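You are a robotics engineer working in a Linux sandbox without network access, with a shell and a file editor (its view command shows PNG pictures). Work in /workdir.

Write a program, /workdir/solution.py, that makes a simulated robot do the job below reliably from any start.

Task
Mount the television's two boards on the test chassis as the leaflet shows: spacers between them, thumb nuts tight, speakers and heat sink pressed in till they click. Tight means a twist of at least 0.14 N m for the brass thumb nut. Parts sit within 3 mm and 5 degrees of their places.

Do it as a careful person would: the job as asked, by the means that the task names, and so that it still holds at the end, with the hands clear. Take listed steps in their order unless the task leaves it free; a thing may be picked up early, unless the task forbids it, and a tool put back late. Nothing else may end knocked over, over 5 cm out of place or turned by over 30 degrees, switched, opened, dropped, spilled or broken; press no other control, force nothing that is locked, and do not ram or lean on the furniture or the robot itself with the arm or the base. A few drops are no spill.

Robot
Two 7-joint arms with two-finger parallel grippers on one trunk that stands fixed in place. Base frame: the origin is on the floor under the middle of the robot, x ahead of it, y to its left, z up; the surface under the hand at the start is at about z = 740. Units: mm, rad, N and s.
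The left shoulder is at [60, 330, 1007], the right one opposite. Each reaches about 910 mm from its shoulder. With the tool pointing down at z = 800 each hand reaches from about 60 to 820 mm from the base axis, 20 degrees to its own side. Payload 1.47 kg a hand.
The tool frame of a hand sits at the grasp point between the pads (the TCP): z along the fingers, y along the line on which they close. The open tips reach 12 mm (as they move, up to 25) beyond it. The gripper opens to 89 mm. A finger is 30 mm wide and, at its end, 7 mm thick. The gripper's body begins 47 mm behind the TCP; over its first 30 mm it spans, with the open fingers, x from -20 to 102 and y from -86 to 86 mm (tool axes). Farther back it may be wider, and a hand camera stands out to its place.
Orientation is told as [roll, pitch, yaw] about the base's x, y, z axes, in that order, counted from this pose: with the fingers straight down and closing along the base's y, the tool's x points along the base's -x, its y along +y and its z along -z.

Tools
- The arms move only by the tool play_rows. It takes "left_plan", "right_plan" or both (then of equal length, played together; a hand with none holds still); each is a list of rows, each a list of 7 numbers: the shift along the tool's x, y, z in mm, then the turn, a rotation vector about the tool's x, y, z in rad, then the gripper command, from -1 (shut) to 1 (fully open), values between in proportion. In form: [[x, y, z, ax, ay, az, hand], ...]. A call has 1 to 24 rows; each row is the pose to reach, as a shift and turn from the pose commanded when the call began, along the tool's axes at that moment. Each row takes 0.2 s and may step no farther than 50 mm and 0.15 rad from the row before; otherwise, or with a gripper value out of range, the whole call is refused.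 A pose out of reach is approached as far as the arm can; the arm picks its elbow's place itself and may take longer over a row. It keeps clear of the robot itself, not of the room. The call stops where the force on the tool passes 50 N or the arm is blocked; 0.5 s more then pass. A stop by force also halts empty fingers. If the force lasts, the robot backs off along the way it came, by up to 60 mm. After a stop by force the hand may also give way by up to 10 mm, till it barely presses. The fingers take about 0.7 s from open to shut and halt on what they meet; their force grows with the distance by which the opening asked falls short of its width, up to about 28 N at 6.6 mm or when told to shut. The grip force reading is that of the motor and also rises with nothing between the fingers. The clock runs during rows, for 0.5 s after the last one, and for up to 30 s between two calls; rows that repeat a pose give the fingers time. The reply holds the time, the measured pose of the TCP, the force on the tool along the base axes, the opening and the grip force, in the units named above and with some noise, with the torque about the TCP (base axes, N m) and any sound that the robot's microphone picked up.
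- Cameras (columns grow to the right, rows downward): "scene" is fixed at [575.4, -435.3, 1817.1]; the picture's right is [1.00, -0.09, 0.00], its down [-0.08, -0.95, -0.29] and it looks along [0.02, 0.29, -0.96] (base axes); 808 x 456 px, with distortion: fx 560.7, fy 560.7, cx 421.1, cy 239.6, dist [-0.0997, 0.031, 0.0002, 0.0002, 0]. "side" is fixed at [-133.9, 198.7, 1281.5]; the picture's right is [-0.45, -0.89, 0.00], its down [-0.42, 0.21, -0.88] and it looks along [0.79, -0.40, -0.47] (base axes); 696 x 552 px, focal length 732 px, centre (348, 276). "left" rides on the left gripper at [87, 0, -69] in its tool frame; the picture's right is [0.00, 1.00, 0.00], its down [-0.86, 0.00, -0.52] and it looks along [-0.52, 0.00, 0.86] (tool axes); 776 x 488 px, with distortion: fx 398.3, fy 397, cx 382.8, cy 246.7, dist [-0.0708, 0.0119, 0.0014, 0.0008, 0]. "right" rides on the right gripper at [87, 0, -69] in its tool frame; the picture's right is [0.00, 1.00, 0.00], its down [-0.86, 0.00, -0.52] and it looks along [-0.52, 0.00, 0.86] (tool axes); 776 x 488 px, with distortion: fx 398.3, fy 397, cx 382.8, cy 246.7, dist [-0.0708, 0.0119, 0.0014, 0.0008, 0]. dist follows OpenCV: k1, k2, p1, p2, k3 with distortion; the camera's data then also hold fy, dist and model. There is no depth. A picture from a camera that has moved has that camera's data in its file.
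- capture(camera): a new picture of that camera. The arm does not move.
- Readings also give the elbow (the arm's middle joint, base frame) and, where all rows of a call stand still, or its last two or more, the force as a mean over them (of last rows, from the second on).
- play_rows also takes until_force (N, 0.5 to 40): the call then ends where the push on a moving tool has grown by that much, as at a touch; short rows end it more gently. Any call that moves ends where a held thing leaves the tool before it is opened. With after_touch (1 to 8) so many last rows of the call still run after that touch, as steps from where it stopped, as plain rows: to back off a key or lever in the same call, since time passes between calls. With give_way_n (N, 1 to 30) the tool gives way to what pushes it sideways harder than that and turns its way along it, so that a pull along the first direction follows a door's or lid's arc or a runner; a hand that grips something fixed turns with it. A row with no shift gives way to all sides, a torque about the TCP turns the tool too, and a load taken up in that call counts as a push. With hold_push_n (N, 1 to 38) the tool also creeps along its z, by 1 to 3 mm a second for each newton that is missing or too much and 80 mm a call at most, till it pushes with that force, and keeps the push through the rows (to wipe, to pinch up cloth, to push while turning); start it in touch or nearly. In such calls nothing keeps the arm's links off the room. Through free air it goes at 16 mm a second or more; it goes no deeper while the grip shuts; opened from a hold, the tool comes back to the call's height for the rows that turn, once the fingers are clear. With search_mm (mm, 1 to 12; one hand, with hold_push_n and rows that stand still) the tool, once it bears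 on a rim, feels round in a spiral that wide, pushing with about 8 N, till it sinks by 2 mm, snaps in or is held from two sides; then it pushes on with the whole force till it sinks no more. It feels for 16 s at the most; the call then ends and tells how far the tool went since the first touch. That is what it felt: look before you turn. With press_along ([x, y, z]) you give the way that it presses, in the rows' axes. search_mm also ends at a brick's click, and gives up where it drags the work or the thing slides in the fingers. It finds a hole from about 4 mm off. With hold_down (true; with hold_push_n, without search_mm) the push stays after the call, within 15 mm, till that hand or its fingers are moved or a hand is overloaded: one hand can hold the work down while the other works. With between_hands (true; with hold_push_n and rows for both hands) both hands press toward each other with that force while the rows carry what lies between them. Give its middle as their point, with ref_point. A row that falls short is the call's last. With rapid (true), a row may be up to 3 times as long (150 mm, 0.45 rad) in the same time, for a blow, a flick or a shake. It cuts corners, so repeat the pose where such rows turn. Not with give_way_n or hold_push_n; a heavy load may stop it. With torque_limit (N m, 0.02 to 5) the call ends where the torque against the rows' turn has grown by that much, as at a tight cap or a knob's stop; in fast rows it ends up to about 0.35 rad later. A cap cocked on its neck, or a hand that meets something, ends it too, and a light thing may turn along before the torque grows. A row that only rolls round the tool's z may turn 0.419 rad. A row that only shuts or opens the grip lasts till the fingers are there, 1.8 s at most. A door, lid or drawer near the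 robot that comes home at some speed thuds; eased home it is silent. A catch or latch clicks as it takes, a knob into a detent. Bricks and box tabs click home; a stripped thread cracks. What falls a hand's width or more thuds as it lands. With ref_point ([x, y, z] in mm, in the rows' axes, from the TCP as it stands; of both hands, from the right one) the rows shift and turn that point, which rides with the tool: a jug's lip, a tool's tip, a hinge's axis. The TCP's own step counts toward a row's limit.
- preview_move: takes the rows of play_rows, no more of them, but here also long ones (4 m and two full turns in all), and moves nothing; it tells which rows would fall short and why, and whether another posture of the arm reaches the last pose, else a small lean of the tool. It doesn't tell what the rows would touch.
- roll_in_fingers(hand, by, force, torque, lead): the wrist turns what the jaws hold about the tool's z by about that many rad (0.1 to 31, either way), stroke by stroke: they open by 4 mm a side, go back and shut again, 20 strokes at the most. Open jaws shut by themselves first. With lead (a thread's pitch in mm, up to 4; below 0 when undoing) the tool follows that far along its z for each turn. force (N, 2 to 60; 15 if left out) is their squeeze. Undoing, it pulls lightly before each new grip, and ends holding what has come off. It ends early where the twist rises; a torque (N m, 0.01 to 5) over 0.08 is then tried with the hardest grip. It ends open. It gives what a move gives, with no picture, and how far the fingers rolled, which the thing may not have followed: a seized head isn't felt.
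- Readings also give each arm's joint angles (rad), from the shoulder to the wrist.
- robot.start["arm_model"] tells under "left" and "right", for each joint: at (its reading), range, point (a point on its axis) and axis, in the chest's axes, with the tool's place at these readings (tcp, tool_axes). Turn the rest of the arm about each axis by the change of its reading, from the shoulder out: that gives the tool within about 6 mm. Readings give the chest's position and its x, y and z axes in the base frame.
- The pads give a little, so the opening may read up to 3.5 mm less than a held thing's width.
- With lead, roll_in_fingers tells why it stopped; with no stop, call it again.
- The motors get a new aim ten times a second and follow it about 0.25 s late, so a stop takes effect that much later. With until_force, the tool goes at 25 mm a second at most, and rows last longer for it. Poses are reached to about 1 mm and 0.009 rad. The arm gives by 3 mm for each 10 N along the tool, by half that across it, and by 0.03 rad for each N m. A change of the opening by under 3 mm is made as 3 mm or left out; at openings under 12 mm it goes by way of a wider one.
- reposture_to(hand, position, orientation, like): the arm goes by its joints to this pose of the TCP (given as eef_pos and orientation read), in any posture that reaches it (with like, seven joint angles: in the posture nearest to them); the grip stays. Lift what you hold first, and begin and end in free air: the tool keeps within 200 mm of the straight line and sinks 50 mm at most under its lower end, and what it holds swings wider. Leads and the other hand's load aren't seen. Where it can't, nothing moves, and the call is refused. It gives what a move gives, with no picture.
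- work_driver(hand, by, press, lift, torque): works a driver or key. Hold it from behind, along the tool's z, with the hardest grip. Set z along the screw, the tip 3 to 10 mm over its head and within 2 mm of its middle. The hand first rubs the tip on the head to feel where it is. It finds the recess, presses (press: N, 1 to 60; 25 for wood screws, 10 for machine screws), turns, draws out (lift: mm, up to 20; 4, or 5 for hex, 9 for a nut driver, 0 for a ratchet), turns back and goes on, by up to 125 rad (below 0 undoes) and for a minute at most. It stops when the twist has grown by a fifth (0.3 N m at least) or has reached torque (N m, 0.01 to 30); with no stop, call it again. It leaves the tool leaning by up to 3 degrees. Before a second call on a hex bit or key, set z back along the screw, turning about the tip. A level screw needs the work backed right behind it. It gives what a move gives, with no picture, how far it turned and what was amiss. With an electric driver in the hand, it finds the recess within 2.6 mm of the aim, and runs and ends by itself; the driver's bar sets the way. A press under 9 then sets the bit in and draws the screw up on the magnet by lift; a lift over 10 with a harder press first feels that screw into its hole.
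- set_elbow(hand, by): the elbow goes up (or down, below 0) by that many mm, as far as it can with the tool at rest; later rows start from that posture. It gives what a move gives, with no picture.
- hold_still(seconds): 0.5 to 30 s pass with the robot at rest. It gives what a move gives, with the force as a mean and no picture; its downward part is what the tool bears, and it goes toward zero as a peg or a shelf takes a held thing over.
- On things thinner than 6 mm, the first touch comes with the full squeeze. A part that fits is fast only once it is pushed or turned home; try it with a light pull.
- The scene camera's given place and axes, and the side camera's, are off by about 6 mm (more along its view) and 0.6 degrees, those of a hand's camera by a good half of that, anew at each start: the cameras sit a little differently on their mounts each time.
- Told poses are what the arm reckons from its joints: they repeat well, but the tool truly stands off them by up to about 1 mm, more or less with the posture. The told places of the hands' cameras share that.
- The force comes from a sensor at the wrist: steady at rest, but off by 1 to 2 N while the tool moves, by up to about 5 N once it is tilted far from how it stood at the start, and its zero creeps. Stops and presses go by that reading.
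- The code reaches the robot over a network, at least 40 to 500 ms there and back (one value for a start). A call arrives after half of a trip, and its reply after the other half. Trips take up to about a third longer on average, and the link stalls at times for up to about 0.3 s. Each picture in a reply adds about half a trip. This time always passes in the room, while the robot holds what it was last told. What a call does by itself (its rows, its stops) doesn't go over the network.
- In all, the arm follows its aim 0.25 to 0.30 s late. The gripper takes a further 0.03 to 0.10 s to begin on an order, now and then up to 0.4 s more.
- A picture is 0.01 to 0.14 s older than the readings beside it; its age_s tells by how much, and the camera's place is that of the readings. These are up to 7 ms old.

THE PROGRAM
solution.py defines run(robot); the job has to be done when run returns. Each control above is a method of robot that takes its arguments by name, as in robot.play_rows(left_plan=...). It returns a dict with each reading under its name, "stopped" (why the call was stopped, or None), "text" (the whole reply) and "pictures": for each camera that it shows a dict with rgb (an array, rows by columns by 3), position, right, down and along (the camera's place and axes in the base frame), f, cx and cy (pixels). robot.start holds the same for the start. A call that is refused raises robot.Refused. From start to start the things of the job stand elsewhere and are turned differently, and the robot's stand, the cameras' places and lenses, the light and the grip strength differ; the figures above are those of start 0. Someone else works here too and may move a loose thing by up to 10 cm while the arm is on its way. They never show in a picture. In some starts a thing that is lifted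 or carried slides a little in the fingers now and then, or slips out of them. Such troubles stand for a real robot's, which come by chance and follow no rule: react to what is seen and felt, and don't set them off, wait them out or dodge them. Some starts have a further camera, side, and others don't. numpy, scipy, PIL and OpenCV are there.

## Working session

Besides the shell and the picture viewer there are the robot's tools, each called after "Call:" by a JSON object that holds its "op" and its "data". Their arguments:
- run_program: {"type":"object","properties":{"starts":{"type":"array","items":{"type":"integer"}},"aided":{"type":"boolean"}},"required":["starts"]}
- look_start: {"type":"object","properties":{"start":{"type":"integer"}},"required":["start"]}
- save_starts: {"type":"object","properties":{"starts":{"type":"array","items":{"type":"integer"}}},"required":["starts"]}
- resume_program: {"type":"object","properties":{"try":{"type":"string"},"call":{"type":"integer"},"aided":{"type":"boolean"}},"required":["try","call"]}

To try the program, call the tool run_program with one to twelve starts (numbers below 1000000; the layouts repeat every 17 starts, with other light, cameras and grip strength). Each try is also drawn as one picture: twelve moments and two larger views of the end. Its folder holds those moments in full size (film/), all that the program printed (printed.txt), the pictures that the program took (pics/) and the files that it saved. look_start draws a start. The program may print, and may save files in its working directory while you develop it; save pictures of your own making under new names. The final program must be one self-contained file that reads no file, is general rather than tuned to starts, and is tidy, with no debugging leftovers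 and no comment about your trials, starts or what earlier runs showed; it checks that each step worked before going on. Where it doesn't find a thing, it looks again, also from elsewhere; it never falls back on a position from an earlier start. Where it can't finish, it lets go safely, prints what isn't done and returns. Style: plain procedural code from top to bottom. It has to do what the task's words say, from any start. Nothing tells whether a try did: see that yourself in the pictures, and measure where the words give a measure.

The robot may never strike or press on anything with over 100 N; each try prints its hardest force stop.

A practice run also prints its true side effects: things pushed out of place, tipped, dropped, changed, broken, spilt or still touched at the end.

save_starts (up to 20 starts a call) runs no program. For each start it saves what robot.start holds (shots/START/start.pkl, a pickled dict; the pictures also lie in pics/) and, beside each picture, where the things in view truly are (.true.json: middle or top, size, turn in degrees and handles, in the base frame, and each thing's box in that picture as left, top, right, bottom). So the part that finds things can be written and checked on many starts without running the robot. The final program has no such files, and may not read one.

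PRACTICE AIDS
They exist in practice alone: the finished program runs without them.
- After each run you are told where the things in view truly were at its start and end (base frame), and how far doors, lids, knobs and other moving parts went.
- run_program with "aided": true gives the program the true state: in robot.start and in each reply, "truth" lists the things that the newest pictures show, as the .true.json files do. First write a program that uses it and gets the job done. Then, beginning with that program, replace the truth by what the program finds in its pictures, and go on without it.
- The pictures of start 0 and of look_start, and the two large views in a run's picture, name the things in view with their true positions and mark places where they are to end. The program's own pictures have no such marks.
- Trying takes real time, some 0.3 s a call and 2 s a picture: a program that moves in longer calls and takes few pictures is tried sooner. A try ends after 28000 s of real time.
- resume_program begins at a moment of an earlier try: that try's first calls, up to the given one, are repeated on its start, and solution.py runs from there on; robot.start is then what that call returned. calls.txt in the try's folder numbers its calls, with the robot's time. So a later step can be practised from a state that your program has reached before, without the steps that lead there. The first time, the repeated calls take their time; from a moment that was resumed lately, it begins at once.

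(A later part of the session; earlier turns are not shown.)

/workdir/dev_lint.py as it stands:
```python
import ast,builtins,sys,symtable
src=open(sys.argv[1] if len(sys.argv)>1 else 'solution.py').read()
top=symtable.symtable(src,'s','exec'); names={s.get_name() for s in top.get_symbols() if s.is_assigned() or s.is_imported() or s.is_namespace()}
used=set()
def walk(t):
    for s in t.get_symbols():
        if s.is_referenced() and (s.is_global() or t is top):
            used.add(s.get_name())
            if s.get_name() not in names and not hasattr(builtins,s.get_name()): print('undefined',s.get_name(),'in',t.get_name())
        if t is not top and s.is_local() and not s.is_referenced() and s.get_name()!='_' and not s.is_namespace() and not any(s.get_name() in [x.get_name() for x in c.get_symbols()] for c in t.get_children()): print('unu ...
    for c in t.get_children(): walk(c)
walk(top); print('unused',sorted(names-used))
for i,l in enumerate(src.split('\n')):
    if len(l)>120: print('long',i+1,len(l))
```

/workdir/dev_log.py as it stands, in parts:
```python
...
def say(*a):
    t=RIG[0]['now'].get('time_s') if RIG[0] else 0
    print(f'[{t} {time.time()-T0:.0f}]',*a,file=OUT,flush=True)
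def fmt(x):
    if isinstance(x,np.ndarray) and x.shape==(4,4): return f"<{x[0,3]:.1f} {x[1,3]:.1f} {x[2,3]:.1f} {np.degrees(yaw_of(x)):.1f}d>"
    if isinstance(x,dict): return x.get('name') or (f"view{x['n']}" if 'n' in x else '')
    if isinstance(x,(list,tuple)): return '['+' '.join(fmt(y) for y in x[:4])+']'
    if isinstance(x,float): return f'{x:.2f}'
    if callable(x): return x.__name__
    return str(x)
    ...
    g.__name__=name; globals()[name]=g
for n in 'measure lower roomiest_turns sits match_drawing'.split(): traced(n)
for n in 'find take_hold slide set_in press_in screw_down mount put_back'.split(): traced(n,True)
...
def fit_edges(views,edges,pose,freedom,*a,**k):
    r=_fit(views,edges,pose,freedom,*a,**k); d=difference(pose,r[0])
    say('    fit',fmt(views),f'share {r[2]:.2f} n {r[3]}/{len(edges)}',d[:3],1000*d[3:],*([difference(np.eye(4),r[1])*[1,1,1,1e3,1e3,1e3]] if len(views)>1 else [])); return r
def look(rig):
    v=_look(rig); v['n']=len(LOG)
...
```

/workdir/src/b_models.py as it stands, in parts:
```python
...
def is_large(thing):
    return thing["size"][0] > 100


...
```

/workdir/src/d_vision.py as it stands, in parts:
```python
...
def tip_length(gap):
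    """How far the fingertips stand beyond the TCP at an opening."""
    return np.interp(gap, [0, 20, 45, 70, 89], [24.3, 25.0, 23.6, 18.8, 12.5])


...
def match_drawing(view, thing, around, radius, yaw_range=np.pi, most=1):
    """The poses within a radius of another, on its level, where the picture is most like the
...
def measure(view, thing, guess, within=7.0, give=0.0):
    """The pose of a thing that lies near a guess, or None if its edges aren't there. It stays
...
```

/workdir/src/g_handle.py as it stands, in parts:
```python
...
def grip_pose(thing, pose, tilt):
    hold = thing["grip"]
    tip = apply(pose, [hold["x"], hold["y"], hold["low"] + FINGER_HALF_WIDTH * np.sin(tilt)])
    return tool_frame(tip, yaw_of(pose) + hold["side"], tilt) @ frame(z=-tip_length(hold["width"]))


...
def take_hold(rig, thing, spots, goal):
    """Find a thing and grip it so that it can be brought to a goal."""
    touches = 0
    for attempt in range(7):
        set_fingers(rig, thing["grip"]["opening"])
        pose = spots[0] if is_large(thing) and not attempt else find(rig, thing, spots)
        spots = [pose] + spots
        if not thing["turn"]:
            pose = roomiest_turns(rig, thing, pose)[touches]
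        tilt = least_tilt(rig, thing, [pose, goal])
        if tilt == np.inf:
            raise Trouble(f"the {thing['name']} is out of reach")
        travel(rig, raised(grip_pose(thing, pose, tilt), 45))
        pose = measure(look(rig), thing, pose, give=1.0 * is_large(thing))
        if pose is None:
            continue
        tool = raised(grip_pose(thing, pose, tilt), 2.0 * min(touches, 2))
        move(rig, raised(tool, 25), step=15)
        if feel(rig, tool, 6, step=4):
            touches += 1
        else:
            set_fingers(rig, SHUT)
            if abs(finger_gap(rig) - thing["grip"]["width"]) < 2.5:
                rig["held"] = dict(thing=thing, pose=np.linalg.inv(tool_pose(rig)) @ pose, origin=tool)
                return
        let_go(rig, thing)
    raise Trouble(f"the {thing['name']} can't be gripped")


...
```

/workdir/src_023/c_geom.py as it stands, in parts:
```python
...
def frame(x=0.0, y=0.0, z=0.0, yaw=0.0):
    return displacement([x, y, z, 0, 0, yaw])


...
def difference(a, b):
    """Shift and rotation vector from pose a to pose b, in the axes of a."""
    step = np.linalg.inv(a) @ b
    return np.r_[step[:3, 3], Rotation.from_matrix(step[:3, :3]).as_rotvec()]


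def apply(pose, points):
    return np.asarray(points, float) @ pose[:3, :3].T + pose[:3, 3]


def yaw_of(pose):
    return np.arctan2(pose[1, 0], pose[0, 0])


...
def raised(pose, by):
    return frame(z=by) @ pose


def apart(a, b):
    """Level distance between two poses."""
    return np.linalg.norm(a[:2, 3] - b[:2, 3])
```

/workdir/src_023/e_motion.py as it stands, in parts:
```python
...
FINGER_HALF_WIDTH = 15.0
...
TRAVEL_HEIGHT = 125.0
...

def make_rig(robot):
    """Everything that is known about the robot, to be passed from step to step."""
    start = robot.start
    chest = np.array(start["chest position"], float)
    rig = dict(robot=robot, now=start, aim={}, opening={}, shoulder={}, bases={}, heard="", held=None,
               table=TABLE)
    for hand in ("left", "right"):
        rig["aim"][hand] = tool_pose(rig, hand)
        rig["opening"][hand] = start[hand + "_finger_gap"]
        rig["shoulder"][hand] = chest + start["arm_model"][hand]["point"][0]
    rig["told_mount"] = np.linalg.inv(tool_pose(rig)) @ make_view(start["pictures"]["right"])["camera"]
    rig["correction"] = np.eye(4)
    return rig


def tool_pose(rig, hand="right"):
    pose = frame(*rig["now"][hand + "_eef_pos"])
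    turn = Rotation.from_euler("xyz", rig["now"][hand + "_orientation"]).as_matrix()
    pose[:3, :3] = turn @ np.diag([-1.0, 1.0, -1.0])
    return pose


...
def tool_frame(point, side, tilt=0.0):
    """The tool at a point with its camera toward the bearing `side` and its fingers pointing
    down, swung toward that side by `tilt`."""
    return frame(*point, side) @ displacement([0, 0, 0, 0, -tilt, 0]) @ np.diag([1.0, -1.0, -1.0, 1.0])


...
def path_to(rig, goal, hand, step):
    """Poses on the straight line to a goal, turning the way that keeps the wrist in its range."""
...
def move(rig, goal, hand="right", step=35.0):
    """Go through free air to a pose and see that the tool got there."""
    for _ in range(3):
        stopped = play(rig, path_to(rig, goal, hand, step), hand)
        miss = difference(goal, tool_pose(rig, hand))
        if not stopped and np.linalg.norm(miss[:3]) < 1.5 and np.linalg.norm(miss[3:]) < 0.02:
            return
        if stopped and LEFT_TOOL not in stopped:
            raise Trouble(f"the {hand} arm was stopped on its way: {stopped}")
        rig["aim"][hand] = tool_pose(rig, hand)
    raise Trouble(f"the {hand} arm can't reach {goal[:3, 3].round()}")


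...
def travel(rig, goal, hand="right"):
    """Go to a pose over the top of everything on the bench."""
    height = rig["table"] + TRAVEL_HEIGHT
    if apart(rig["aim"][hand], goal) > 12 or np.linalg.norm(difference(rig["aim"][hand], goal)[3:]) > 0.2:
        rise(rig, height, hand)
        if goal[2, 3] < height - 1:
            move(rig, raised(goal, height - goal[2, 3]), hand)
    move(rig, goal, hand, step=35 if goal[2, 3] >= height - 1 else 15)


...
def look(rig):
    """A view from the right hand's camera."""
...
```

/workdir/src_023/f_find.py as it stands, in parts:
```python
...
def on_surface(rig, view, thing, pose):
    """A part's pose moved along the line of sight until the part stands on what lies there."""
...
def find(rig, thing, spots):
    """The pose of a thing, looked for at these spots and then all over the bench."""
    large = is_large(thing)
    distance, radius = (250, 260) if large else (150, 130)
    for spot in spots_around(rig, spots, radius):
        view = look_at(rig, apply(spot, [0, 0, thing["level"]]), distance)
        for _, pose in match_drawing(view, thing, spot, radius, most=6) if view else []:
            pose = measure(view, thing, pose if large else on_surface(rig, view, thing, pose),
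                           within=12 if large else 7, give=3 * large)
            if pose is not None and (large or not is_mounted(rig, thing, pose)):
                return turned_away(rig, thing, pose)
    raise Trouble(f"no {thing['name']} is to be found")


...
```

```bash
cd /workdir && python3 - <<'E'
def sub(f,a,b):
    s=open(f).read(); assert s.count(a)==1,(f,a,s.count(a)); open(f,'w').write(s.replace(a,b))
f='src/g_handle.py'
sub(f,'''    tip = apply(pose, [hold["x"], hold["y"], hold["low"] + FINGER_HALF_WIDTH * np.sin(tilt)])
    return tool_frame(tip, yaw_of(pose) + hold["side"], tilt) @ frame(z=-tip_length(hold["width"]))
''','''    tip = hold["x"], hold["y"], hold["low"] + FINGER_HALF_WIDTH * np.sin(tilt)
    return pose @ tool_frame(tip, hold["side"], tilt) @ frame(z=-tip_length(hold["width"]))
''')
sub(f,'''        travel(rig, raised(grip_pose(thing, pose, tilt), 45))
        pose = measure(look(rig), thing, pose, give=1.0 * is_large(thing))
        if pose is None:
            continue
        tool = raised(grip_pose(thing, pose, tilt), 2.0 * min(touches, 2))
        move(rig, raised(tool, 25), step=15)
''','''        before = [rig["view"]] if attempt or not is_large(thing) else []
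        travel(rig, grip_pose(thing, pose @ frame(z=45), tilt))
        view = look(rig)
        seen = measure(view, thing, pose, give=1.0 * is_large(thing))
        if before and (seen is None or apart(seen, pose) > 2.5):
            seen = measure_freely(before + [view], thing, pose)
        if seen is None:
            continue
        pose = seen
        tool = grip_pose(thing, pose @ frame(z=2.0 * min(touches, 2)), tilt)
        move(rig, grip_pose(thing, pose @ frame(z=25), tilt), step=15)
''')
f='src/f_find.py'
sub(f,'''        for _, pose in match_drawing(view, thing, spot, radius, most=6) if view else []:
            pose = measure(view, thing, pose if large else on_surface(rig, view, thing, pose),
                           within=12 if large else 7, give=3 * large)
''','''        for likeness, guess in match_drawing(view, thing, spot, radius, most=6) if view else []:
            guess = guess if large else on_surface(rig, view, thing, guess)
            pose = measure(view, thing, guess, within=12 if large else 7, give=3 * large)
            if pose is None and likeness > 0.45 and thing["size"].max() > 50:
                pose = measure_freely([view], thing, guess)
''')
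f='src/e_motion.py'
sub(f,'''    for _ in range(3):
        stopped = play(rig, path_to(rig, goal, hand, step), hand)
        miss = difference(goal, tool_pose(rig, hand))
        if not stopped and np.linalg.norm(miss[:3]) < 1.5 and np.linalg.norm(miss[3:]) < 0.02:
            return
''','''    for slack in (1.0, 1.3, 2.0, 4.0):
        stopped = play(rig, path_to(rig, goal, hand, step), hand)
        miss = difference(goal, tool_pose(rig, hand)) / slack
        if not stopped and np.linalg.norm(miss[:3]) < 1.5 and np.linalg.norm(miss[3:]) < 0.02:
            return
''')
sub(f,'''            move(rig, raised(goal, height - goal[2, 3]), hand)
    move(rig, goal, hand, step=35 if goal[2, 3] >= height - 1 else 15)''','''            move(rig, raised(goal, height - goal[2, 3]), hand, step)
    move(rig, goal, hand, step if goal[2, 3] >= height - 1 else 15)''')
sub(f,'''    height = rig["table"] + TRAVEL_HEIGHT
    if apart(''','''    height, step = rig["table"] + TRAVEL_HEIGHT, 25 if rig["held"] else 35
    if apart(''')
f='dev_log.py'
sub(f,"'measure lower","'measure measure_freely lower")
sub(f,'def make_rig(robot):','''_see,_play,_mf=see_in_hand,play,measure_freely
QUIET=[0]
def measure_freely(*a):
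    QUIET[0]=1
    try: return _mf(*a)
    finally: QUIET[0]=0
def see_in_hand(rig,view):
    h=rig['held']['pose']; _see(rig,view); d=difference(h,rig['held']['pose']); say('  inhand',rig['held']['thing']['name'],fmt(view),d[:3],1000*d[3:])
def play(rig,poses,hand='right',**o):
    r=_play(rig,poses,hand,**o); d=difference(poses[-1],tool_pose(rig,hand))
    if not r and not o and (np.linalg.norm(d[:3])>1.5 or np.linalg.norm(d[3:])>.02): say('      miss',len(poses),fmt(poses[-1]),d[:3],1000*d[3:],rig['now'][hand+'_joint angles'])
    return r
def make_rig(robot):''')
sub(f,"    say('    fit',","    if not QUIET[0]: say('    fit',")
sub(f,"*([difference(np.eye(4),r[1])*[1,1,1,1e3,1e3,1e3]] if len(views)>1 else [])); return r","*([difference(np.eye(4),r[1])*[1,1,1,1e3,1e3,1e3]] if len(views)>1 else []))\n    return r")
E
./build.sh && python3 dev_lint.py | grep -v "unused local"; ./build.sh dev_log.py
```

```text
built
unused ['BLUER', 'REDDER', '_', 'clip_corners', 'run']
built
```

Call:
{"op": "run_program", "data": {"starts": [17,18,19,20,21,23,24,25,26,27,28,31]}}

```text
start 17: the program ran to its end; ended at 1363 s after 499 calls; force stops 0; side effects: none; picture: runs/024_start17/film.png
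truly, at the start (base frame, mm): steel test chassis middle [687.0, -141.0, 771.0], turned -45.0 degrees; orange television supply board middle [815.0, -406.0, 771.0], turned -50.0 degrees; green television signal board middle [928.0, -312.0, 770.0], turned -50.0 degrees; white nylon spacer middle [445.0, 47.0, 761.0], turned -49.0 degrees; white nylon spacer middle [506.0, -23.0, 761.0], turned -49.0 degrees; white nylon spacer middle [403.0, 28.0, 761.0], turned -83.0 degrees; white nylon spacer middle [493.0, -58.0, 761.0], turned 129.0 degrees; brass thumb nut middle [438.0, -21.0, 754.0], turned -49.0 degrees; brass thumb nut middle [368.0, -21.0, 754.0], turned -49.0 degrees; brass thumb nut middle [398.0, -56.0, 754.0], turned -49.0 degrees; brass thumb nut middle [428.0, -90.0, 754.0], turned -49.0 degrees; finned heat sink middle [476.0, 12.0, 756.0], turned -49.0 degrees; black oblong speaker middle [515.0, 92.0, 759.0], turned -49.0 degrees; black oblong speaker middle [560.0, 39.0, 759.0], turned -49.0 degrees; pegged parts board middle [476.0, 12.0, 748.0], turned -49.0 degrees; red t-shirt middle [673.0, 234.0, 772.0], its own corners (two of the hem, then the upper outer ends) [[614.0, 286.0, 741.0], [671.0, 241.0, 741.0], [639.0, 129.0, 741.0], [689.0, 327.0, 741.0]], the middle of its top edge [717.0, 158.0, 745.0], 20% lying open
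truly, at the end (base frame, mm): steel test chassis middle [684.0, -146.0, 771.0], turned -46.0 degrees; orange television supply board middle [683.0, -146.0, 768.0], turned -46.0 degrees; green television signal board middle [684.0, -147.0, 795.0], turned -46.0 degrees; white nylon spacer middle [601.0, -127.0, 772.0], turned -135.0 degrees; white nylon spacer middle [668.0, -62.0, 772.0], turned -152.0 degrees; white nylon spacer middle [701.0, -231.0, 772.0], turned -102.0 degrees; white nylon spacer middle [759.0, -155.0, 772.0], turned 123.0 degrees; brass thumb nut middle [600.0, -127.0, 793.0], turned -99.0 degrees; brass thumb nut middle [668.0, -62.0, 793.0], turned -72.0 degrees; brass thumb nut middle [758.0, -155.0, 793.0], turned -65.0 degrees; brass thumb nut middle [701.0, -230.0, 793.0], turned -87.0 degrees; finned heat sink middle [707.0, -130.0, 797.0], turned -46.0 degrees; black oblong speaker middle [599.0, -59.0, 760.0], turned -46.0 degrees; black oblong speaker middle [769.0, -233.0, 760.0], turned -45.0 degrees; door middle [293.0, 646.0, 999.0], turned to 0.0 degrees (shut 0.0, open 100.0)
truly, parts that move: door turns from 0 (shut) to 100 (open) degrees: 0 at the start, 0 to 0 on the way, 0 at the end
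Done: find the chassis
Done: press the speakers into their clips
Done: set the supply board on the studs
Done: put the spacers on the studs
Done: set the signal board on the spacers
Done: tighten the thumb nuts
Done: press the heat sink onto its chip
Done: slide the chassis back to its place
table 739.98 cpu 74 views 72 real 1874 Fri Dec 25 13:17:35 2026

start 18: the program ran to its end; ended at 1377 s after 522 calls; force stops 0; side effects: none; picture: runs/024_start18/film.png
truly, at the start (base frame, mm): steel test chassis middle [676.0, 6.0, 771.0], turned -39.0 degrees; orange television supply board middle [794.0, -325.0, 771.0], turned -43.0 degrees; green television signal board middle [893.0, -218.0, 770.0], turned -43.0 degrees; white nylon spacer middle [402.0, 146.0, 761.0], turned -47.0 degrees; white nylon spacer middle [463.0, 90.0, 761.0], turned 153.0 degrees; white nylon spacer middle [365.0, 112.0, 761.0], turned -47.0 degrees; white nylon spacer middle [427.0, 44.0, 761.0], turned -47.0 degrees; brass thumb nut middle [396.0, 78.0, 754.0], turned -47.0 degrees; brass thumb nut middle [326.0, 76.0, 754.0], turned -47.0 degrees; brass thumb nut middle [357.0, 42.0, 754.0], turned -47.0 degrees; brass thumb nut middle [389.0, 8.0, 754.0], turned -47.0 degrees; finned heat sink middle [433.0, 112.0, 756.0], turned -47.0 degrees; black oblong speaker middle [469.0, 194.0, 759.0], turned -47.0 degrees; black oblong speaker middle [517.0, 142.0, 759.0], turned -47.0 degrees; red t-shirt middle [638.0, 340.0, 772.0], its own corners (two of the hem, then the upper outer ends) [[579.0, 392.0, 741.0], [636.0, 347.0, 741.0], [603.0, 235.0, 741.0], [654.0, 433.0, 741.0]], the middle of its top edge [681.0, 265.0, 745.0], 20% lying open; pegged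 parts board middle [433.0, 112.0, 748.0], turned -47.0 degrees
truly, at the end (base frame, mm): steel test chassis middle [673.0, 3.0, 771.0], turned -40.0 degrees; orange television supply board middle [672.0, 3.0, 768.0], turned -40.0 degrees; green television signal board middle [672.0, 3.0, 795.0], turned -40.0 degrees; white nylon spacer middle [748.0, 2.0, 772.0], turned -113.0 degrees; white nylon spacer middle [698.0, -80.0, 772.0], turned -129.0 degrees; white nylon spacer middle [587.0, 13.0, 772.0], turned -48.0 degrees; white nylon spacer middle [648.0, 85.0, 772.0], turned -75.0 degrees; brass thumb nut middle [587.0, 13.0, 793.0], turned -94.0 degrees; brass thumb nut middle [698.0, -79.0, 793.0], turned -93.0 degrees; brass thumb nut middle [648.0, 85.0, 793.0], turned -76.0 degrees; brass thumb nut middle [747.0, 2.0, 793.0], turned -90.0 degrees; finned heat sink middle [693.0, 22.0, 797.0], turned -40.0 degrees; black oblong speaker middle [579.0, 82.0, 760.0], turned -40.0 degrees; black oblong speaker middle [766.0, -76.0, 760.0], turned -40.0 degrees; door middle [258.0, 752.0, 999.0], turned to 0.0 degrees (shut 0.0, open 100.0)
truly, parts that move: door turns from 0 (shut) to 100 (open) degrees: 0 at the start, 0 to 0 on the way, 0 at the end
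Done: find the chassis
Done: press the speakers into their clips
Done: set the supply board on the studs
Done: put the spacers on the studs
Done: set the signal board on the spacers
Done: tighten the thumb nuts
Done: press the heat sink onto its chip
Done: slide the chassis back to its place
table 740.28 cpu 82 views 76 real 1871 Fri Dec 25 13:17:09 2026

start 19: the program ran to its end; ended at 1335 s after 516 calls; force stops 0; side effects: none; picture: runs/024_start19/film.png
truly, at the start (base frame, mm): steel test chassis middle [695.0, -2.0, 771.0], turned -47.0 degrees; orange television supply board middle [790.0, -306.0, 771.0], turned -51.0 degrees; green television signal board middle [903.0, -213.0, 770.0], turned -51.0 degrees; white nylon spacer middle [406.0, 152.0, 761.0], turned -48.0 degrees; white nylon spacer middle [468.0, 84.0, 761.0], turned -48.0 degrees; white nylon spacer middle [369.0, 118.0, 761.0], turned -48.0 degrees; white nylon spacer middle [448.0, 43.0, 761.0], turned -10.0 degrees; brass thumb nut middle [400.0, 84.0, 754.0], turned -48.0 degrees; brass thumb nut middle [330.0, 82.0, 754.0], turned -48.0 degrees; brass thumb nut middle [361.0, 48.0, 754.0], turned -48.0 degrees; brass thumb nut middle [392.0, 14.0, 754.0], turned -48.0 degrees; finned heat sink middle [437.0, 118.0, 756.0], turned -48.0 degrees; black oblong speaker middle [474.0, 199.0, 759.0], turned -48.0 degrees; black oblong speaker middle [521.0, 147.0, 759.0], turned -48.0 degrees; pegged parts board middle [437.0, 118.0, 748.0], turned -48.0 degrees; red t-shirt middle [638.0, 340.0, 772.0], its own corners (two of the hem, then the upper outer ends) [[579.0, 392.0, 741.0], [636.0, 347.0, 741.0], [603.0, 235.0, 741.0], [654.0, 433.0, 741.0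]], the middle of its top edge [681.0, 265.0, 745.0], 20% lying open
truly, at the end (base frame, mm): steel test chassis middle [693.0, -5.0, 771.0], turned -47.0 degrees; orange television supply board middle [692.0, -5.0, 768.0], turned -47.0 degrees; green television signal board middle [692.0, -6.0, 795.0], turned -47.0 degrees; white nylon spacer middle [679.0, 80.0, 772.0], turned -119.0 degrees; white nylon spacer middle [610.0, 15.0, 772.0], turned -136.0 degrees; white nylon spacer middle [767.0, -16.0, 772.0], turned -54.0 degrees; white nylon spacer middle [707.0, -90.0, 772.0], turned -27.0 degrees; brass thumb nut middle [609.0, 15.0, 793.0], turned -95.0 degrees; brass thumb nut middle [708.0, -90.0, 793.0], turned -104.0 degrees; brass thumb nut middle [678.0, 79.0, 793.0], turned -86.0 degrees; brass thumb nut middle [767.0, -16.0, 793.0], turned -95.0 degrees; finned heat sink middle [715.0, 11.0, 797.0], turned -47.0 degrees; black oblong speaker middle [610.0, 84.0, 760.0], turned -47.0 degrees; black oblong speaker middle [776.0, -95.0, 760.0], turned -47.0 degrees; door middle [258.0, 752.0, 999.0], turned to 0.0 degrees (shut 0.0, open 100.0)
truly, parts that move: door turns from 0 (shut) to 100 (open) degrees: 0 at the start, 0 to 0 on the way, 0 at the end
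Done: find the chassis
Done: press the speakers into their clips
Done: set the supply board on the studs
Done: put the spacers on the studs
Done: set the signal board on the spacers
Done: tighten the thumb nuts
Done: press the heat sink onto its chip
Done: slide the chassis back to its place
table 740.68 cpu 81 views 74 real 1839 Fri Dec 25 13:17:36 2026

start 20: the program ran to its end; ended at 1390 s after 522 calls; force stops 0; side effects: none; picture: runs/024_start20/film.png
truly, at the start (base frame, mm): steel test chassis middle [658.0, 35.0, 771.0], turned -48.0 degrees; orange television supply board middle [794.0, -289.0, 771.0], turned -44.0 degrees; green television signal board middle [894.0, -183.0, 770.0], turned -44.0 degrees; white nylon spacer middle [412.0, 220.0, 761.0], turned -42.0 degrees; white nylon spacer middle [489.0, 162.0, 761.0], turned 106.0 degrees; white nylon spacer middle [396.0, 190.0, 761.0], turned 80.0 degrees; white nylon spacer middle [447.0, 121.0, 761.0], turned -42.0 degrees; brass thumb nut middle [420.0, 147.0, 754.0], turned 57.0 degrees; brass thumb nut middle [343.0, 144.0, 754.0], turned -42.0 degrees; brass thumb nut middle [377.0, 113.0, 754.0], turned -42.0 degrees; brass thumb nut middle [411.0, 82.0, 754.0], turned -42.0 degrees; finned heat sink middle [446.0, 189.0, 756.0], turned -42.0 degrees; black oblong speaker middle [475.0, 274.0, 759.0], turned -42.0 degrees; black oblong speaker middle [528.0, 217.0, 759.0], turned 17.0 degrees; pegged parts board middle [446.0, 189.0, 748.0], turned -42.0 degrees; light switch rocker middle [766.0, 413.0, 1193.0], turned to 7.0 degrees (shut -7.0, open 7.0)
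truly, at the end (base frame, mm): steel test chassis middle [656.0, 31.0, 771.0], turned -48.0 degrees; orange television supply board middle [656.0, 30.0, 768.0], turned -48.0 degrees; green television signal board middle [656.0, 32.0, 795.0], turned -48.0 degrees; white nylon spacer middle [643.0, 116.0, 772.0], turned -119.0 degrees; white nylon spacer middle [668.0, -54.0, 772.0], turned 82.0 degrees; white nylon spacer middle [574.0, 54.0, 772.0], turned 49.0 degrees; white nylon spacer middle [730.0, 20.0, 772.0], turned -108.0 degrees; brass thumb nut middle [573.0, 54.0, 793.0], turned 25.0 degrees; brass thumb nut middle [730.0, 19.0, 793.0], turned -98.0 degrees; brass thumb nut middle [644.0, 116.0, 793.0], turned -77.0 degrees; brass thumb nut middle [669.0, -54.0, 793.0], turned -100.0 degrees; finned heat sink middle [680.0, 47.0, 797.0], turned -48.0 degrees; black oblong speaker middle [575.0, 123.0, 760.0], turned -49.0 degrees; black oblong speaker middle [737.0, -60.0, 760.0], turned -49.0 degrees; door middle [258.0, 823.0, 999.0], turned to 0.0 degrees (shut 0.0, open 100.0); pegged parts board middle [446.0, 189.0, 748.0], turned -42.0 degrees
truly, parts that move: light switch rocker turns from -7 (shut) to 7 (open) degrees: 7 at the start, 7 to 7 on the way, 7 at the end; door turns from 0 (shut) to 100 (open) degrees: 0 at the start, 0 to 0 on the way, 0 at the end
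Done: find the chassis
Done: press the speakers into their clips
Done: set the supply board on the studs
Done: put the spacers on the studs
Done: set the signal board on the spacers
Done: tighten the thumb nuts
Done: press the heat sink onto its chip
Done: slide the chassis back to its place
table 740.68 cpu 82 views 76 real 1950 Fri Dec 25 13:16:41 2026

start 21: the program ran to its end; ended at 1400 s after 522 calls; force stops 0; side effects: none; picture: runs/024_start21/film.png
truly, at the start (base frame, mm): steel test chassis middle [667.0, -11.0, 771.0], turned -58.0 degrees; orange television supply board middle [801.0, -342.0, 771.0], turned -39.0 degrees; green television signal board middle [893.0, -229.0, 770.0], turned -39.0 degrees; white nylon spacer middle [416.0, 163.0, 761.0], turned -45.0 degrees; white nylon spacer middle [482.0, 98.0, 761.0], turned -45.0 degrees; white nylon spacer middle [381.0, 128.0, 761.0], turned -45.0 degrees; white nylon spacer middle [446.0, 63.0, 761.0], turned -45.0 degrees; brass thumb nut middle [414.0, 95.0, 754.0], turned -45.0 degrees; brass thumb nut middle [344.0, 91.0, 754.0], turned -45.0 degrees; brass thumb nut middle [376.0, 58.0, 754.0], turned -45.0 degrees; brass thumb nut middle [400.0, 29.0, 754.0], turned -15.0 degrees; finned heat sink middle [449.0, 131.0, 756.0], turned -45.0 degrees; black oblong speaker middle [482.0, 214.0, 759.0], turned -45.0 degrees; black oblong speaker middle [532.0, 164.0, 759.0], turned -45.0 degrees; pegged parts board middle [449.0, 131.0, 748.0], turned -45.0 degrees; red t-shirt middle [638.0, 340.0, 772.0], its own corners (two of the hem, then the upper outer ends) [[579.0, 392.0, 741.0], [636.0, 347.0, 741.0], [603.0, 235.0, 741.0], [654.0, 433.0, 741.0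]], the middle of its top edge [681.0, 265.0, 745.0], 20% lying open
truly, at the end (base frame, mm): steel test chassis middle [665.0, -16.0, 771.0], turned -60.0 degrees; orange television supply board middle [665.0, -17.0, 768.0], turned -60.0 degrees; green television signal board middle [666.0, -16.0, 795.0], turned -60.0 degrees; white nylon spacer middle [669.0, 70.0, 772.0], turned -132.0 degrees; white nylon spacer middle [734.0, -42.0, 772.0], turned -146.0 degrees; white nylon spacer middle [588.0, 23.0, 772.0], turned -84.0 degrees; white nylon spacer middle [660.0, -101.0, 772.0], turned -81.0 degrees; brass thumb nut middle [588.0, 23.0, 793.0], turned -110.0 degrees; brass thumb nut middle [735.0, -42.0, 793.0], turned -154.0 degrees; brass thumb nut middle [669.0, 70.0, 793.0], turned -180.0 degrees; brass thumb nut middle [661.0, -102.0, 793.0], turned -58.0 degrees; finned heat sink middle [692.0, -5.0, 797.0], turned -60.0 degrees; black oblong speaker middle [603.0, 89.0, 760.0], turned -60.0 degrees; black oblong speaker middle [727.0, -121.0, 760.0], turned -60.0 degrees; door middle [258.0, 752.0, 999.0], turned to 0.0 degrees (shut 0.0, open 100.0)
truly, parts that move: door turns from 0 (shut) to 100 (open) degrees: 0 at the start, 0 to 0 on the way, 0 at the end
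Done: find the chassis
Done: press the speakers into their clips
Done: set the supply board on the studs
Done: put the spacers on the studs
Done: set the signal board on the spacers
Done: tighten the thumb nuts
Done: press the heat sink onto its chip
Done: slide the chassis back to its place
table 740.08 cpu 81 views 76 real 1947 Fri Dec 25 13:16:40 2026

start 23: the program ran to its end; ended at 1362 s after 473 calls; force stops 0; side effects: none; picture: runs/024_start23/film.png
truly, at the start (base frame, mm): steel test chassis middle [719.0, -47.0, 771.0], turned -40.0 degrees; orange television supply board middle [816.0, -357.0, 771.0], turned -41.0 degrees; green television signal board middle [912.0, -247.0, 770.0], turned -41.0 degrees; white nylon spacer middle [452.0, 128.0, 761.0], turned -45.0 degrees; white nylon spacer middle [510.0, 59.0, 761.0], turned 12.0 degrees; white nylon spacer middle [416.0, 93.0, 761.0], turned -45.0 degrees; white nylon spacer middle [482.0, 28.0, 761.0], turned -45.0 degrees; brass thumb nut middle [449.0, 60.0, 754.0], turned -45.0 degrees; brass thumb nut middle [379.0, 55.0, 754.0], turned -45.0 degrees; brass thumb nut middle [412.0, 23.0, 754.0], turned -45.0 degrees; brass thumb nut middle [444.0, -10.0, 754.0], turned -45.0 degrees; finned heat sink middle [484.0, 95.0, 756.0], turned -45.0 degrees; black oblong speaker middle [518.0, 178.0, 759.0], turned -45.0 degrees; black oblong speaker middle [586.0, 134.0, 759.0], turned 3.0 degrees; pegged parts board middle [484.0, 95.0, 748.0], turned -45.0 degrees; red t-shirt middle [673.0, 304.0, 772.0], its own corners (two of the hem, then the upper outer ends) [[614.0, 357.0, 741.0], [671.0, 312.0, 741.0], [639.0, 200.0, 741.0], [689.0, 397.0, 741.0]],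 the middle of its top edge [717.0, 229.0, 745.0], 20% lying open
truly, at the end (base frame, mm): steel test chassis middle [647.0, -120.0, 771.0], turned -39.0 degrees; orange television supply board middle [646.0, -120.0, 768.0], turned -39.0 degrees; green television signal board middle [647.0, -120.0, 795.0], turned -39.0 degrees; white nylon spacer middle [621.0, -38.0, 772.0], turned -129.0 degrees; white nylon spacer middle [721.0, -120.0, 772.0], turned -63.0 degrees; white nylon spacer middle [561.0, -111.0, 772.0], turned -61.0 degrees; white nylon spacer middle [673.0, -202.0, 772.0], turned -66.0 degrees; brass thumb nut middle [561.0, -111.0, 793.0], turned -91.0 degrees; brass thumb nut middle [721.0, -120.0, 793.0], turned -92.0 degrees; brass thumb nut middle [621.0, -38.0, 793.0], turned -45.0 degrees; brass thumb nut middle [456.0, -20.0, 757.0], turned -124.0 degrees; finned heat sink middle [484.0, 95.0, 756.0], turned -45.0 degrees; black oblong speaker middle [552.0, -43.0, 760.0], turned -39.0 degrees; black oblong speaker middle [741.0, -197.0, 760.0], turned -39.0 degrees; door middle [293.0, 716.0, 999.0], turned to 0.0 degrees (shut 0.0, open 100.0)
truly, parts that move: door turns from 0 (shut) to 100 (open) degrees: 0 at the start, 0 to 0 on the way, 0 at the end
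Done: find the chassis
Done: press the speakers into their clips
Done: set the supply board on the studs
Done: put the spacers on the studs
Done: set the signal board on the spacers
Stopped, since the thumb nut can't be gripped. Not done: tighten the thumb nuts; press the heat sink onto its chip; slide the chassis back to its place
table 740.08 cpu 82 views 79 real 1704 Fri Dec 25 13:17:38 2026

start 24: the program ran to its end; ended at 1372 s after 514 calls; force stops 0; side effects: none; picture: runs/024_start24/film.png
truly, at the start (base frame, mm): steel test chassis middle [653.0, -35.0, 771.0], turned -56.0 degrees; orange television supply board middle [810.0, -343.0, 771.0], turned -37.0 degrees; green television signal board middle [898.0, -226.0, 770.0], turned -37.0 degrees; white nylon spacer middle [416.0, 163.0, 761.0], turned -45.0 degrees; white nylon spacer middle [480.0, 87.0, 761.0], turned -124.0 degrees; white nylon spacer middle [381.0, 128.0, 761.0], turned -45.0 degrees; white nylon spacer middle [429.0, 61.0, 761.0], turned 164.0 degrees; brass thumb nut middle [414.0, 95.0, 754.0], turned -45.0 degrees; brass thumb nut middle [328.0, 88.0, 754.0], turned 53.0 degrees; brass thumb nut middle [376.0, 58.0, 754.0], turned -45.0 degrees; brass thumb nut middle [409.0, 25.0, 754.0], turned -45.0 degrees; finned heat sink middle [449.0, 131.0, 756.0], turned -45.0 degrees; black oblong speaker middle [482.0, 214.0, 759.0], turned -45.0 degrees; black oblong speaker middle [532.0, 164.0, 759.0], turned -45.0 degrees; pegged parts board middle [449.0, 131.0, 748.0], turned -45.0 degrees; red t-shirt middle [638.0, 340.0, 772.0], its own corners (two of the hem, then the upper outer ends) [[579.0, 392.0, 741.0], [636.0, 347.0, 741.0],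 [603.0, 235.0, 741.0], [654.0, 433.0, 741.0]], the middle of its top edge [681.0, 265.0, 745.0], 20% lying open
truly, at the end (base frame, mm): steel test chassis middle [651.0, -38.0, 771.0], turned -58.0 degrees; orange television supply board middle [651.0, -39.0, 768.0], turned -58.0 degrees; green television signal board middle [651.0, -39.0, 795.0], turned -58.0 degrees; white nylon spacer middle [573.0, -1.0, 772.0], turned -127.0 degrees; white nylon spacer middle [722.0, -63.0, 772.0], turned -129.0 degrees; white nylon spacer middle [653.0, 49.0, 772.0], turned -69.0 degrees; white nylon spacer middle [650.0, -124.0, 772.0], turned 106.0 degrees; brass thumb nut middle [573.0, -2.0, 793.0], turned -110.0 degrees; brass thumb nut middle [649.0, -124.0, 793.0], turned -18.0 degrees; brass thumb nut middle [653.0, 48.0, 793.0], turned -100.0 degrees; brass thumb nut middle [722.0, -62.0, 793.0], turned -105.0 degrees; finned heat sink middle [677.0, -28.0, 797.0], turned -58.0 degrees; black oblong speaker middle [586.0, 66.0, 760.0], turned -58.0 degrees; black oblong speaker middle [716.0, -141.0, 760.0], turned -57.0 degrees; door middle [258.0, 752.0, 999.0], turned to 0.0 degrees (shut 0.0, open 100.0)
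truly, parts that move: door turns from 0 (shut) to 100 (open) degrees: 0 at the start, 0 to 0 on the way, 0 at the end
Done: find the chassis
Done: press the speakers into their clips
Done: set the supply board on the studs
Done: put the spacers on the studs
Done: set the signal board on the spacers
Done: tighten the thumb nuts
Done: press the heat sink onto its chip
Done: slide the chassis back to its place
table 740.38 cpu 76 views 74 real 1974 Fri Dec 25 13:16:41 2026

start 25: the program ran to its end; ended at 1363 s after 527 calls; force stops 0; side effects: none; picture: runs/024_start25/film.png
truly, at the start (base frame, mm): steel test chassis middle [654.0, 41.0, 771.0], turned -39.0 degrees; orange television supply board middle [804.0, -233.0, 771.0], turned -46.0 degrees; green television signal board middle [908.0, -131.0, 770.0], turned -46.0 degrees; white nylon spacer middle [430.0, 231.0, 761.0], turned -47.0 degrees; white nylon spacer middle [503.0, 165.0, 761.0], turned -175.0 degrees; white nylon spacer middle [394.0, 197.0, 761.0], turned -47.0 degrees; white nylon spacer middle [456.0, 130.0, 761.0], turned -47.0 degrees; brass thumb nut middle [425.0, 163.0, 754.0], turned -47.0 degrees; brass thumb nut middle [355.0, 161.0, 754.0], turned -47.0 degrees; brass thumb nut middle [386.0, 127.0, 754.0], turned -47.0 degrees; brass thumb nut middle [428.0, 86.0, 754.0], turned -152.0 degrees; finned heat sink middle [461.0, 197.0, 756.0], turned -47.0 degrees; black oblong speaker middle [498.0, 279.0, 759.0], turned -47.0 degrees; black oblong speaker middle [545.0, 227.0, 759.0], turned -47.0 degrees; pegged parts board middle [461.0, 197.0, 748.0], turned -47.0 degrees; light switch rocker middle [766.0, 413.0, 1193.0], turned to 7.0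 degrees (shut -7.0, open 7.0)
truly, at the end (base frame, mm): steel test chassis middle [651.0, 37.0, 771.0], turned -39.0 degrees; orange television supply board middle [650.0, 37.0, 768.0], turned -39.0 degrees; green television signal board middle [652.0, 37.0, 795.0], turned -39.0 degrees; white nylon spacer middle [566.0, 46.0, 772.0], turned -116.0 degrees; white nylon spacer middle [678.0, -45.0, 772.0], turned 168.0 degrees; white nylon spacer middle [726.0, 37.0, 772.0], turned -71.0 degrees; white nylon spacer middle [626.0, 120.0, 772.0], turned -63.0 degrees; brass thumb nut middle [566.0, 46.0, 793.0], turned -92.0 degrees; brass thumb nut middle [726.0, 37.0, 793.0], turned -93.0 degrees; brass thumb nut middle [625.0, 119.0, 793.0], turned -76.0 degrees; brass thumb nut middle [677.0, -45.0, 793.0], turned 163.0 degrees; finned heat sink middle [673.0, 56.0, 797.0], turned -39.0 degrees; black oblong speaker middle [557.0, 114.0, 760.0], turned -39.0 degrees; black oblong speaker middle [746.0, -40.0, 760.0], turned -39.0 degrees; door middle [258.0, 823.0, 999.0], turned to 0.0 degrees (shut 0.0, open 100.0); pegged parts board middle [461.0, 197.0, 748.0], turned -47.0 degrees
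truly, parts that move: light switch rocker turns from -7 (shut) to 7 (open) degrees: 7 at the start, 7 to 7 on the way, 7 at the end; door turns from 0 (shut) to 100 (open) degrees: 0 at the start, 0 to 0 on the way, 0 at the end
Done: find the chassis
Done: press the speakers into their clips
Done: set the supply board on the studs
Done: put the spacers on the studs
Done: set the signal board on the spacers
Done: tighten the thumb nuts
Done: press the heat sink onto its chip
Done: slide the chassis back to its place
table 740.18 cpu 81 views 76 real 1963 Fri Dec 25 13:16:40 2026

start 26: the program ran to its end; ended at 1479 s after 514 calls; force stops 0; side effects: none; picture: runs/024_start26/film.png
truly, at the start (base frame, mm): steel test chassis middle [676.0, 12.0, 771.0], turned -44.0 degrees; orange television supply board middle [811.0, -344.0, 771.0], turned -32.0 degrees; green television signal board middle [889.0, -221.0, 770.0], turned -32.0 degrees; white nylon spacer middle [404.0, 147.0, 761.0], turned -43.0 degrees; white nylon spacer middle [471.0, 85.0, 761.0], turned -43.0 degrees; white nylon spacer middle [370.0, 110.0, 761.0], turned -43.0 degrees; white nylon spacer middle [424.0, 34.0, 761.0], turned -122.0 degrees; brass thumb nut middle [403.0, 79.0, 754.0], turned -43.0 degrees; brass thumb nut middle [327.0, 89.0, 754.0], turned 83.0 degrees; brass thumb nut middle [368.0, 40.0, 754.0], turned -43.0 degrees; brass thumb nut middle [401.0, 9.0, 754.0], turned -43.0 degrees; finned heat sink middle [437.0, 116.0, 756.0], turned -43.0 degrees; black oblong speaker middle [467.0, 200.0, 759.0], turned -43.0 degrees; black oblong speaker middle [519.0, 152.0, 759.0], turned -43.0 degrees; pegged parts board middle [437.0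, 116.0, 748.0], turned -43.0 degrees; red t-shirt middle [638.0, 340.0, 772.0], its own corners (two of the hem, then the upper outer ends) [[579.0, 392.0, 741.0], [636.0, 347.0, 741.0], [603.0, 235.0, 741.0], [654.0, 433.0, 741.0]], the middle of its top edge [681.0, 265.0, 745.0], 20% lying open
truly, at the end (base frame, mm): steel test chassis middle [674.0, 6.0, 771.0], turned -44.0 degrees; orange television supply board middle [674.0, 5.0, 768.0], turned -44.0 degrees; green television signal board middle [674.0, 7.0, 795.0], turned -44.0 degrees; white nylon spacer middle [656.0, 90.0, 772.0], turned -113.0 degrees; white nylon spacer middle [590.0, 24.0, 772.0], turned -128.0 degrees; white nylon spacer middle [749.0, -1.0, 772.0], turned -68.0 degrees; white nylon spacer middle [692.0, -77.0, 772.0], turned -112.0 degrees; brass thumb nut middle [589.0, 23.0, 793.0], turned -140.0 degrees; brass thumb nut middle [748.0, -1.0, 793.0], turned 32.0 degrees; brass thumb nut middle [655.0, 90.0, 793.0], turned -68.0 degrees; brass thumb nut middle [692.0, -78.0, 793.0], turned -96.0 degrees; finned heat sink middle [696.0, 24.0, 797.0], turned -44.0 degrees; black oblong speaker middle [587.0, 92.0, 760.0], turned -44.0 degrees; black oblong speaker middle [761.0, -79.0, 760.0], turned -44.0 degrees; door middle [258.0, 752.0, 999.0], turned to 0.0 degrees (shut 0.0, open 100.0)
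truly, parts that move: door turns from 0 (shut) to 100 (open) degrees: 0 at the start, 0 to 0 on the way, 0 at the end
Done: find the chassis
Done: press the speakers into their clips
Done: set the supply board on the studs
Done: put the spacers on the studs
Done: set the signal board on the spacers
Done: tighten the thumb nuts
Done: press the heat sink onto its chip
Done: slide the chassis back to its place
table 739.88 cpu 80 views 74 real 1940 Fri Dec 25 13:17:06 2026

start 27: the program ran to its end; ended at 1521 s after 512 calls; force stops 0; side effects: none; picture: runs/024_start27/film.png
truly, at the start (base frame, mm): steel test chassis middle [701.0, -37.0, 771.0], turned -44.0 degrees; orange television supply board middle [811.0, -367.0, 771.0], turned -49.0 degrees; green television signal board middle [921.0, -271.0, 770.0], turned -49.0 degrees; white nylon spacer middle [449.0, 125.0, 761.0], turned -45.0 degrees; white nylon spacer middle [514.0, 60.0, 761.0], turned -45.0 degrees; white nylon spacer middle [427.0, 87.0, 761.0], turned 89.0 degrees; white nylon spacer middle [478.0, 25.0, 761.0], turned -45.0 degrees; brass thumb nut middle [446.0, 57.0, 754.0], turned -45.0 degrees; brass thumb nut middle [397.0, 58.0, 754.0], turned 115.0 degrees; brass thumb nut middle [408.0, 20.0, 754.0], turned -45.0 degrees; brass thumb nut middle [441.0, -13.0, 754.0], turned -45.0 degrees; finned heat sink middle [481.0, 93.0, 756.0], turned -45.0 degrees; black oblong speaker middle [514.0, 176.0, 759.0], turned -45.0 degrees; black oblong speaker middle [564.0, 126.0, 759.0], turned -45.0 degrees; pegged parts board middle [481.0, 93.0, 748.0], turned -45.0 degrees; red t-shirt middle [673.0, 304.0, 772.0], its own corners (two of the hem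, then the upper outer ends) [[614.0, 357.0, 741.0], [671.0, 312.0, 741.0], [639.0, 200.0, 741.0], [689.0, 397.0, 741.0]], the middle of its top edge [717.0, 229.0, 745.0], 20% lying open
truly, at the end (base frame, mm): steel test chassis middle [698.0, -42.0, 771.0], turned -46.0 degrees; orange television supply board middle [697.0, -41.0, 768.0], turned -46.0 degrees; green television signal board middle [699.0, -42.0, 795.0], turned -46.0 degrees; white nylon spacer middle [614.0, -22.0, 772.0], turned -137.0 degrees; white nylon spacer middle [772.0, -50.0, 772.0], turned -127.0 degrees; white nylon spacer middle [682.0, 43.0, 772.0], turned -2.0 degrees; white nylon spacer middle [714.0, -126.0, 772.0], turned -66.0 degrees; brass thumb nut middle [614.0, -22.0, 793.0], turned -97.0 degrees; brass thumb nut middle [682.0, 43.0, 793.0], turned 152.0 degrees; brass thumb nut middle [772.0, -51.0, 793.0], turned -66.0 degrees; brass thumb nut middle [714.0, -126.0, 793.0], turned -109.0 degrees; finned heat sink middle [722.0, -25.0, 797.0], turned -46.0 degrees; black oblong speaker middle [613.0, 46.0, 760.0], turned -46.0 degrees; black oblong speaker middle [782.0, -130.0, 760.0], turned -46.0 degrees; door middle [293.0, 716.0, 999.0], turned to 0.0 degrees (shut 0.0, open 100.0)
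truly, parts that move: door turns from 0 (shut) to 100 (open) degrees: 0 at the start, 0 to 0 on the way, 0 at the end
Done: find the chassis
Done: press the speakers into their clips
Done: set the supply board on the studs
Done: put the spacers on the studs
Done: set the signal board on the spacers
Done: tighten the thumb nuts
Done: press the heat sink onto its chip
Done: slide the chassis back to its place
table 739.98 cpu 75 views 74 real 1971 Fri Dec 25 13:17:37 2026

start 28: the program ran to its end; ended at 1387 s after 526 calls; force stops 0; side effects: none; picture: runs/024_start28/film.png
truly, at the start (base frame, mm): steel test chassis middle [689.0, -4.0, 771.0], turned -44.0 degrees; orange television supply board middle [826.0, -320.0, 771.0], turned -42.0 degrees; green television signal board middle [924.0, -212.0, 770.0], turned -42.0 degrees; white nylon spacer middle [450.0, 192.0, 761.0], turned -43.0 degrees; white nylon spacer middle [520.0, 107.0, 761.0], turned -12.0 degrees; white nylon spacer middle [426.0, 165.0, 761.0], turned -62.0 degrees; white nylon spacer middle [483.0, 92.0, 761.0], turned -43.0 degrees; brass thumb nut middle [449.0, 124.0, 754.0], turned -43.0 degrees; brass thumb nut middle [380.0, 117.0, 754.0], turned -43.0 degrees; brass thumb nut middle [413.0, 85.0, 754.0], turned -43.0 degrees; brass thumb nut middle [463.0, 56.0, 754.0], turned 5.0 degrees; finned heat sink middle [484.0, 160.0, 756.0], turned -43.0 degrees; black oblong speaker middle [514.0, 244.0, 759.0], turned -43.0 degrees; black oblong speaker middle [565.0, 196.0, 759.0], turned -43.0 degrees; pegged parts board middle [484.0, 160.0, 748.0], turned -43.0 degrees; red t-shirt middle [673.0, 375.0, 772.0], its own corners (two of the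 hem, then the upper outer ends) [[614.0, 428.0, 741.0], [671.0, 383.0, 741.0], [639.0, 271.0, 741.0], [689.0, 468.0, 741.0]], the middle of its top edge [717.0, 300.0, 745.0], 20% lying open
truly, at the end (base frame, mm): steel test chassis middle [687.0, -10.0, 771.0], turned -44.0 degrees; orange television supply board middle [687.0, -10.0, 768.0], turned -44.0 degrees; green television signal board middle [687.0, -10.0, 795.0], turned -44.0 degrees; white nylon spacer middle [668.0, 75.0, 772.0], turned -113.0 degrees; white nylon spacer middle [706.0, -94.0, 772.0], turned -25.0 degrees; white nylon spacer middle [603.0, 7.0, 772.0], turned -87.0 degrees; white nylon spacer middle [762.0, -16.0, 772.0], turned -60.0 degrees; brass thumb nut middle [602.0, 7.0, 793.0], turned -95.0 degrees; brass thumb nut middle [761.0, -16.0, 793.0], turned -94.0 degrees; brass thumb nut middle [668.0, 74.0, 793.0], turned -69.0 degrees; brass thumb nut middle [706.0, -93.0, 793.0], turned -48.0 degrees; finned heat sink middle [710.0, 8.0, 797.0], turned -44.0 degrees; black oblong speaker middle [599.0, 75.0, 760.0], turned -44.0 degrees; black oblong speaker middle [775.0, -94.0, 760.0], turned -44.0 degrees; door middle [293.0, 787.0, 999.0], turned to 0.0 degrees (shut 0.0, open 100.0)
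truly, parts that move: door turns from 0 (shut) to 100 (open) degrees: 0 at the start, 0 to 0 on the way, 0 at the end
Done: find the chassis
Done: press the speakers into their clips
Done: set the supply board on the studs
Done: put the spacers on the studs
Done: set the signal board on the spacers
Done: tighten the thumb nuts
Done: press the heat sink onto its chip
Done: slide the chassis back to its place
table 739.68 cpu 82 views 76 real 1933 Fri Dec 25 13:17:07 2026

start 31: the program ran to its end; ended at 1549 s after 521 calls; force stops 0; side effects: none; picture: runs/024_start31/film.png
truly, at the start (base frame, mm): steel test chassis middle [713.0, -34.0, 771.0], turned -47.0 degrees; orange television supply board middle [833.0, -350.0, 771.0], turned -43.0 degrees; green television signal board middle [933.0, -244.0, 770.0], turned -43.0 degrees; white nylon spacer middle [441.0, 108.0, 761.0], turned -48.0 degrees; white nylon spacer middle [502.0, 39.0, 761.0], turned -48.0 degrees; white nylon spacer middle [404.0, 74.0, 761.0], turned -48.0 degrees; white nylon spacer middle [465.0, 6.0, 761.0], turned -48.0 degrees; brass thumb nut middle [434.0, 40.0, 754.0], turned -48.0 degrees; brass thumb nut middle [364.0, 39.0, 754.0], turned -48.0 degrees; brass thumb nut middle [395.0, 5.0, 754.0], turned -48.0 degrees; brass thumb nut middle [432.0, -21.0, 754.0], turned 5.0 degrees; finned heat sink middle [472.0, 74.0, 756.0], turned -48.0 degrees; black oblong speaker middle [509.0, 154.0, 759.0], turned -48.0 degrees; black oblong speaker middle [556.0, 102.0, 759.0], turned -48.0 degrees; pegged parts board middle [472.0, 74.0, 748.0], turned -48.0 degrees; red t-shirt middle [673.0, 304.0, 772.0], its own corners (two of the hem, then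 the upper outer ends) [[614.0, 357.0, 741.0], [671.0, 312.0, 741.0], [639.0, 200.0, 741.0], [689.0, 397.0, 741.0]], the middle of its top edge [717.0, 229.0, 745.0], 20% lying open
truly, at the end (base frame, mm): steel test chassis middle [711.0, -38.0, 771.0], turned -48.0 degrees; orange television supply board middle [710.0, -38.0, 768.0], turned -48.0 degrees; green television signal board middle [711.0, -37.0, 795.0], turned -48.0 degrees; white nylon spacer middle [698.0, 47.0, 772.0], turned -116.0 degrees; white nylon spacer middle [786.0, -49.0, 772.0], turned -131.0 degrees; white nylon spacer middle [629.0, -16.0, 772.0], turned -70.0 degrees; white nylon spacer middle [725.0, -123.0, 772.0], turned -63.0 degrees; brass thumb nut middle [628.0, -16.0, 793.0], turned -99.0 degrees; brass thumb nut middle [785.0, -49.0, 793.0], turned -142.0 degrees; brass thumb nut middle [698.0, 47.0, 793.0], turned -143.0 degrees; brass thumb nut middle [725.0, -123.0, 793.0], turned -40.0 degrees; finned heat sink middle [735.0, -21.0, 797.0], turned -47.0 degrees; black oblong speaker middle [629.0, 52.0, 760.0], turned -48.0 degrees; black oblong speaker middle [794.0, -128.0, 760.0], turned -47.0 degrees; door middle [293.0, 716.0, 999.0], turned to 0.0 degrees (shut 0.0, open 100.0)
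truly, parts that move: door turns from 0 (shut) to 100 (open) degrees: 0 at the start, 0 to 0 on the way, 0 at the end
Done: find the chassis
Done: press the speakers into their clips
Done: set the supply board on the studs
Done: put the spacers on the studs
Done: set the signal board on the spacers
Done: tighten the thumb nuts
Done: press the heat sink onto its chip
Done: slide the chassis back to its place
table 740.58 cpu 85 views 78 real 2010 Fri Dec 25 13:17:08 2026
```

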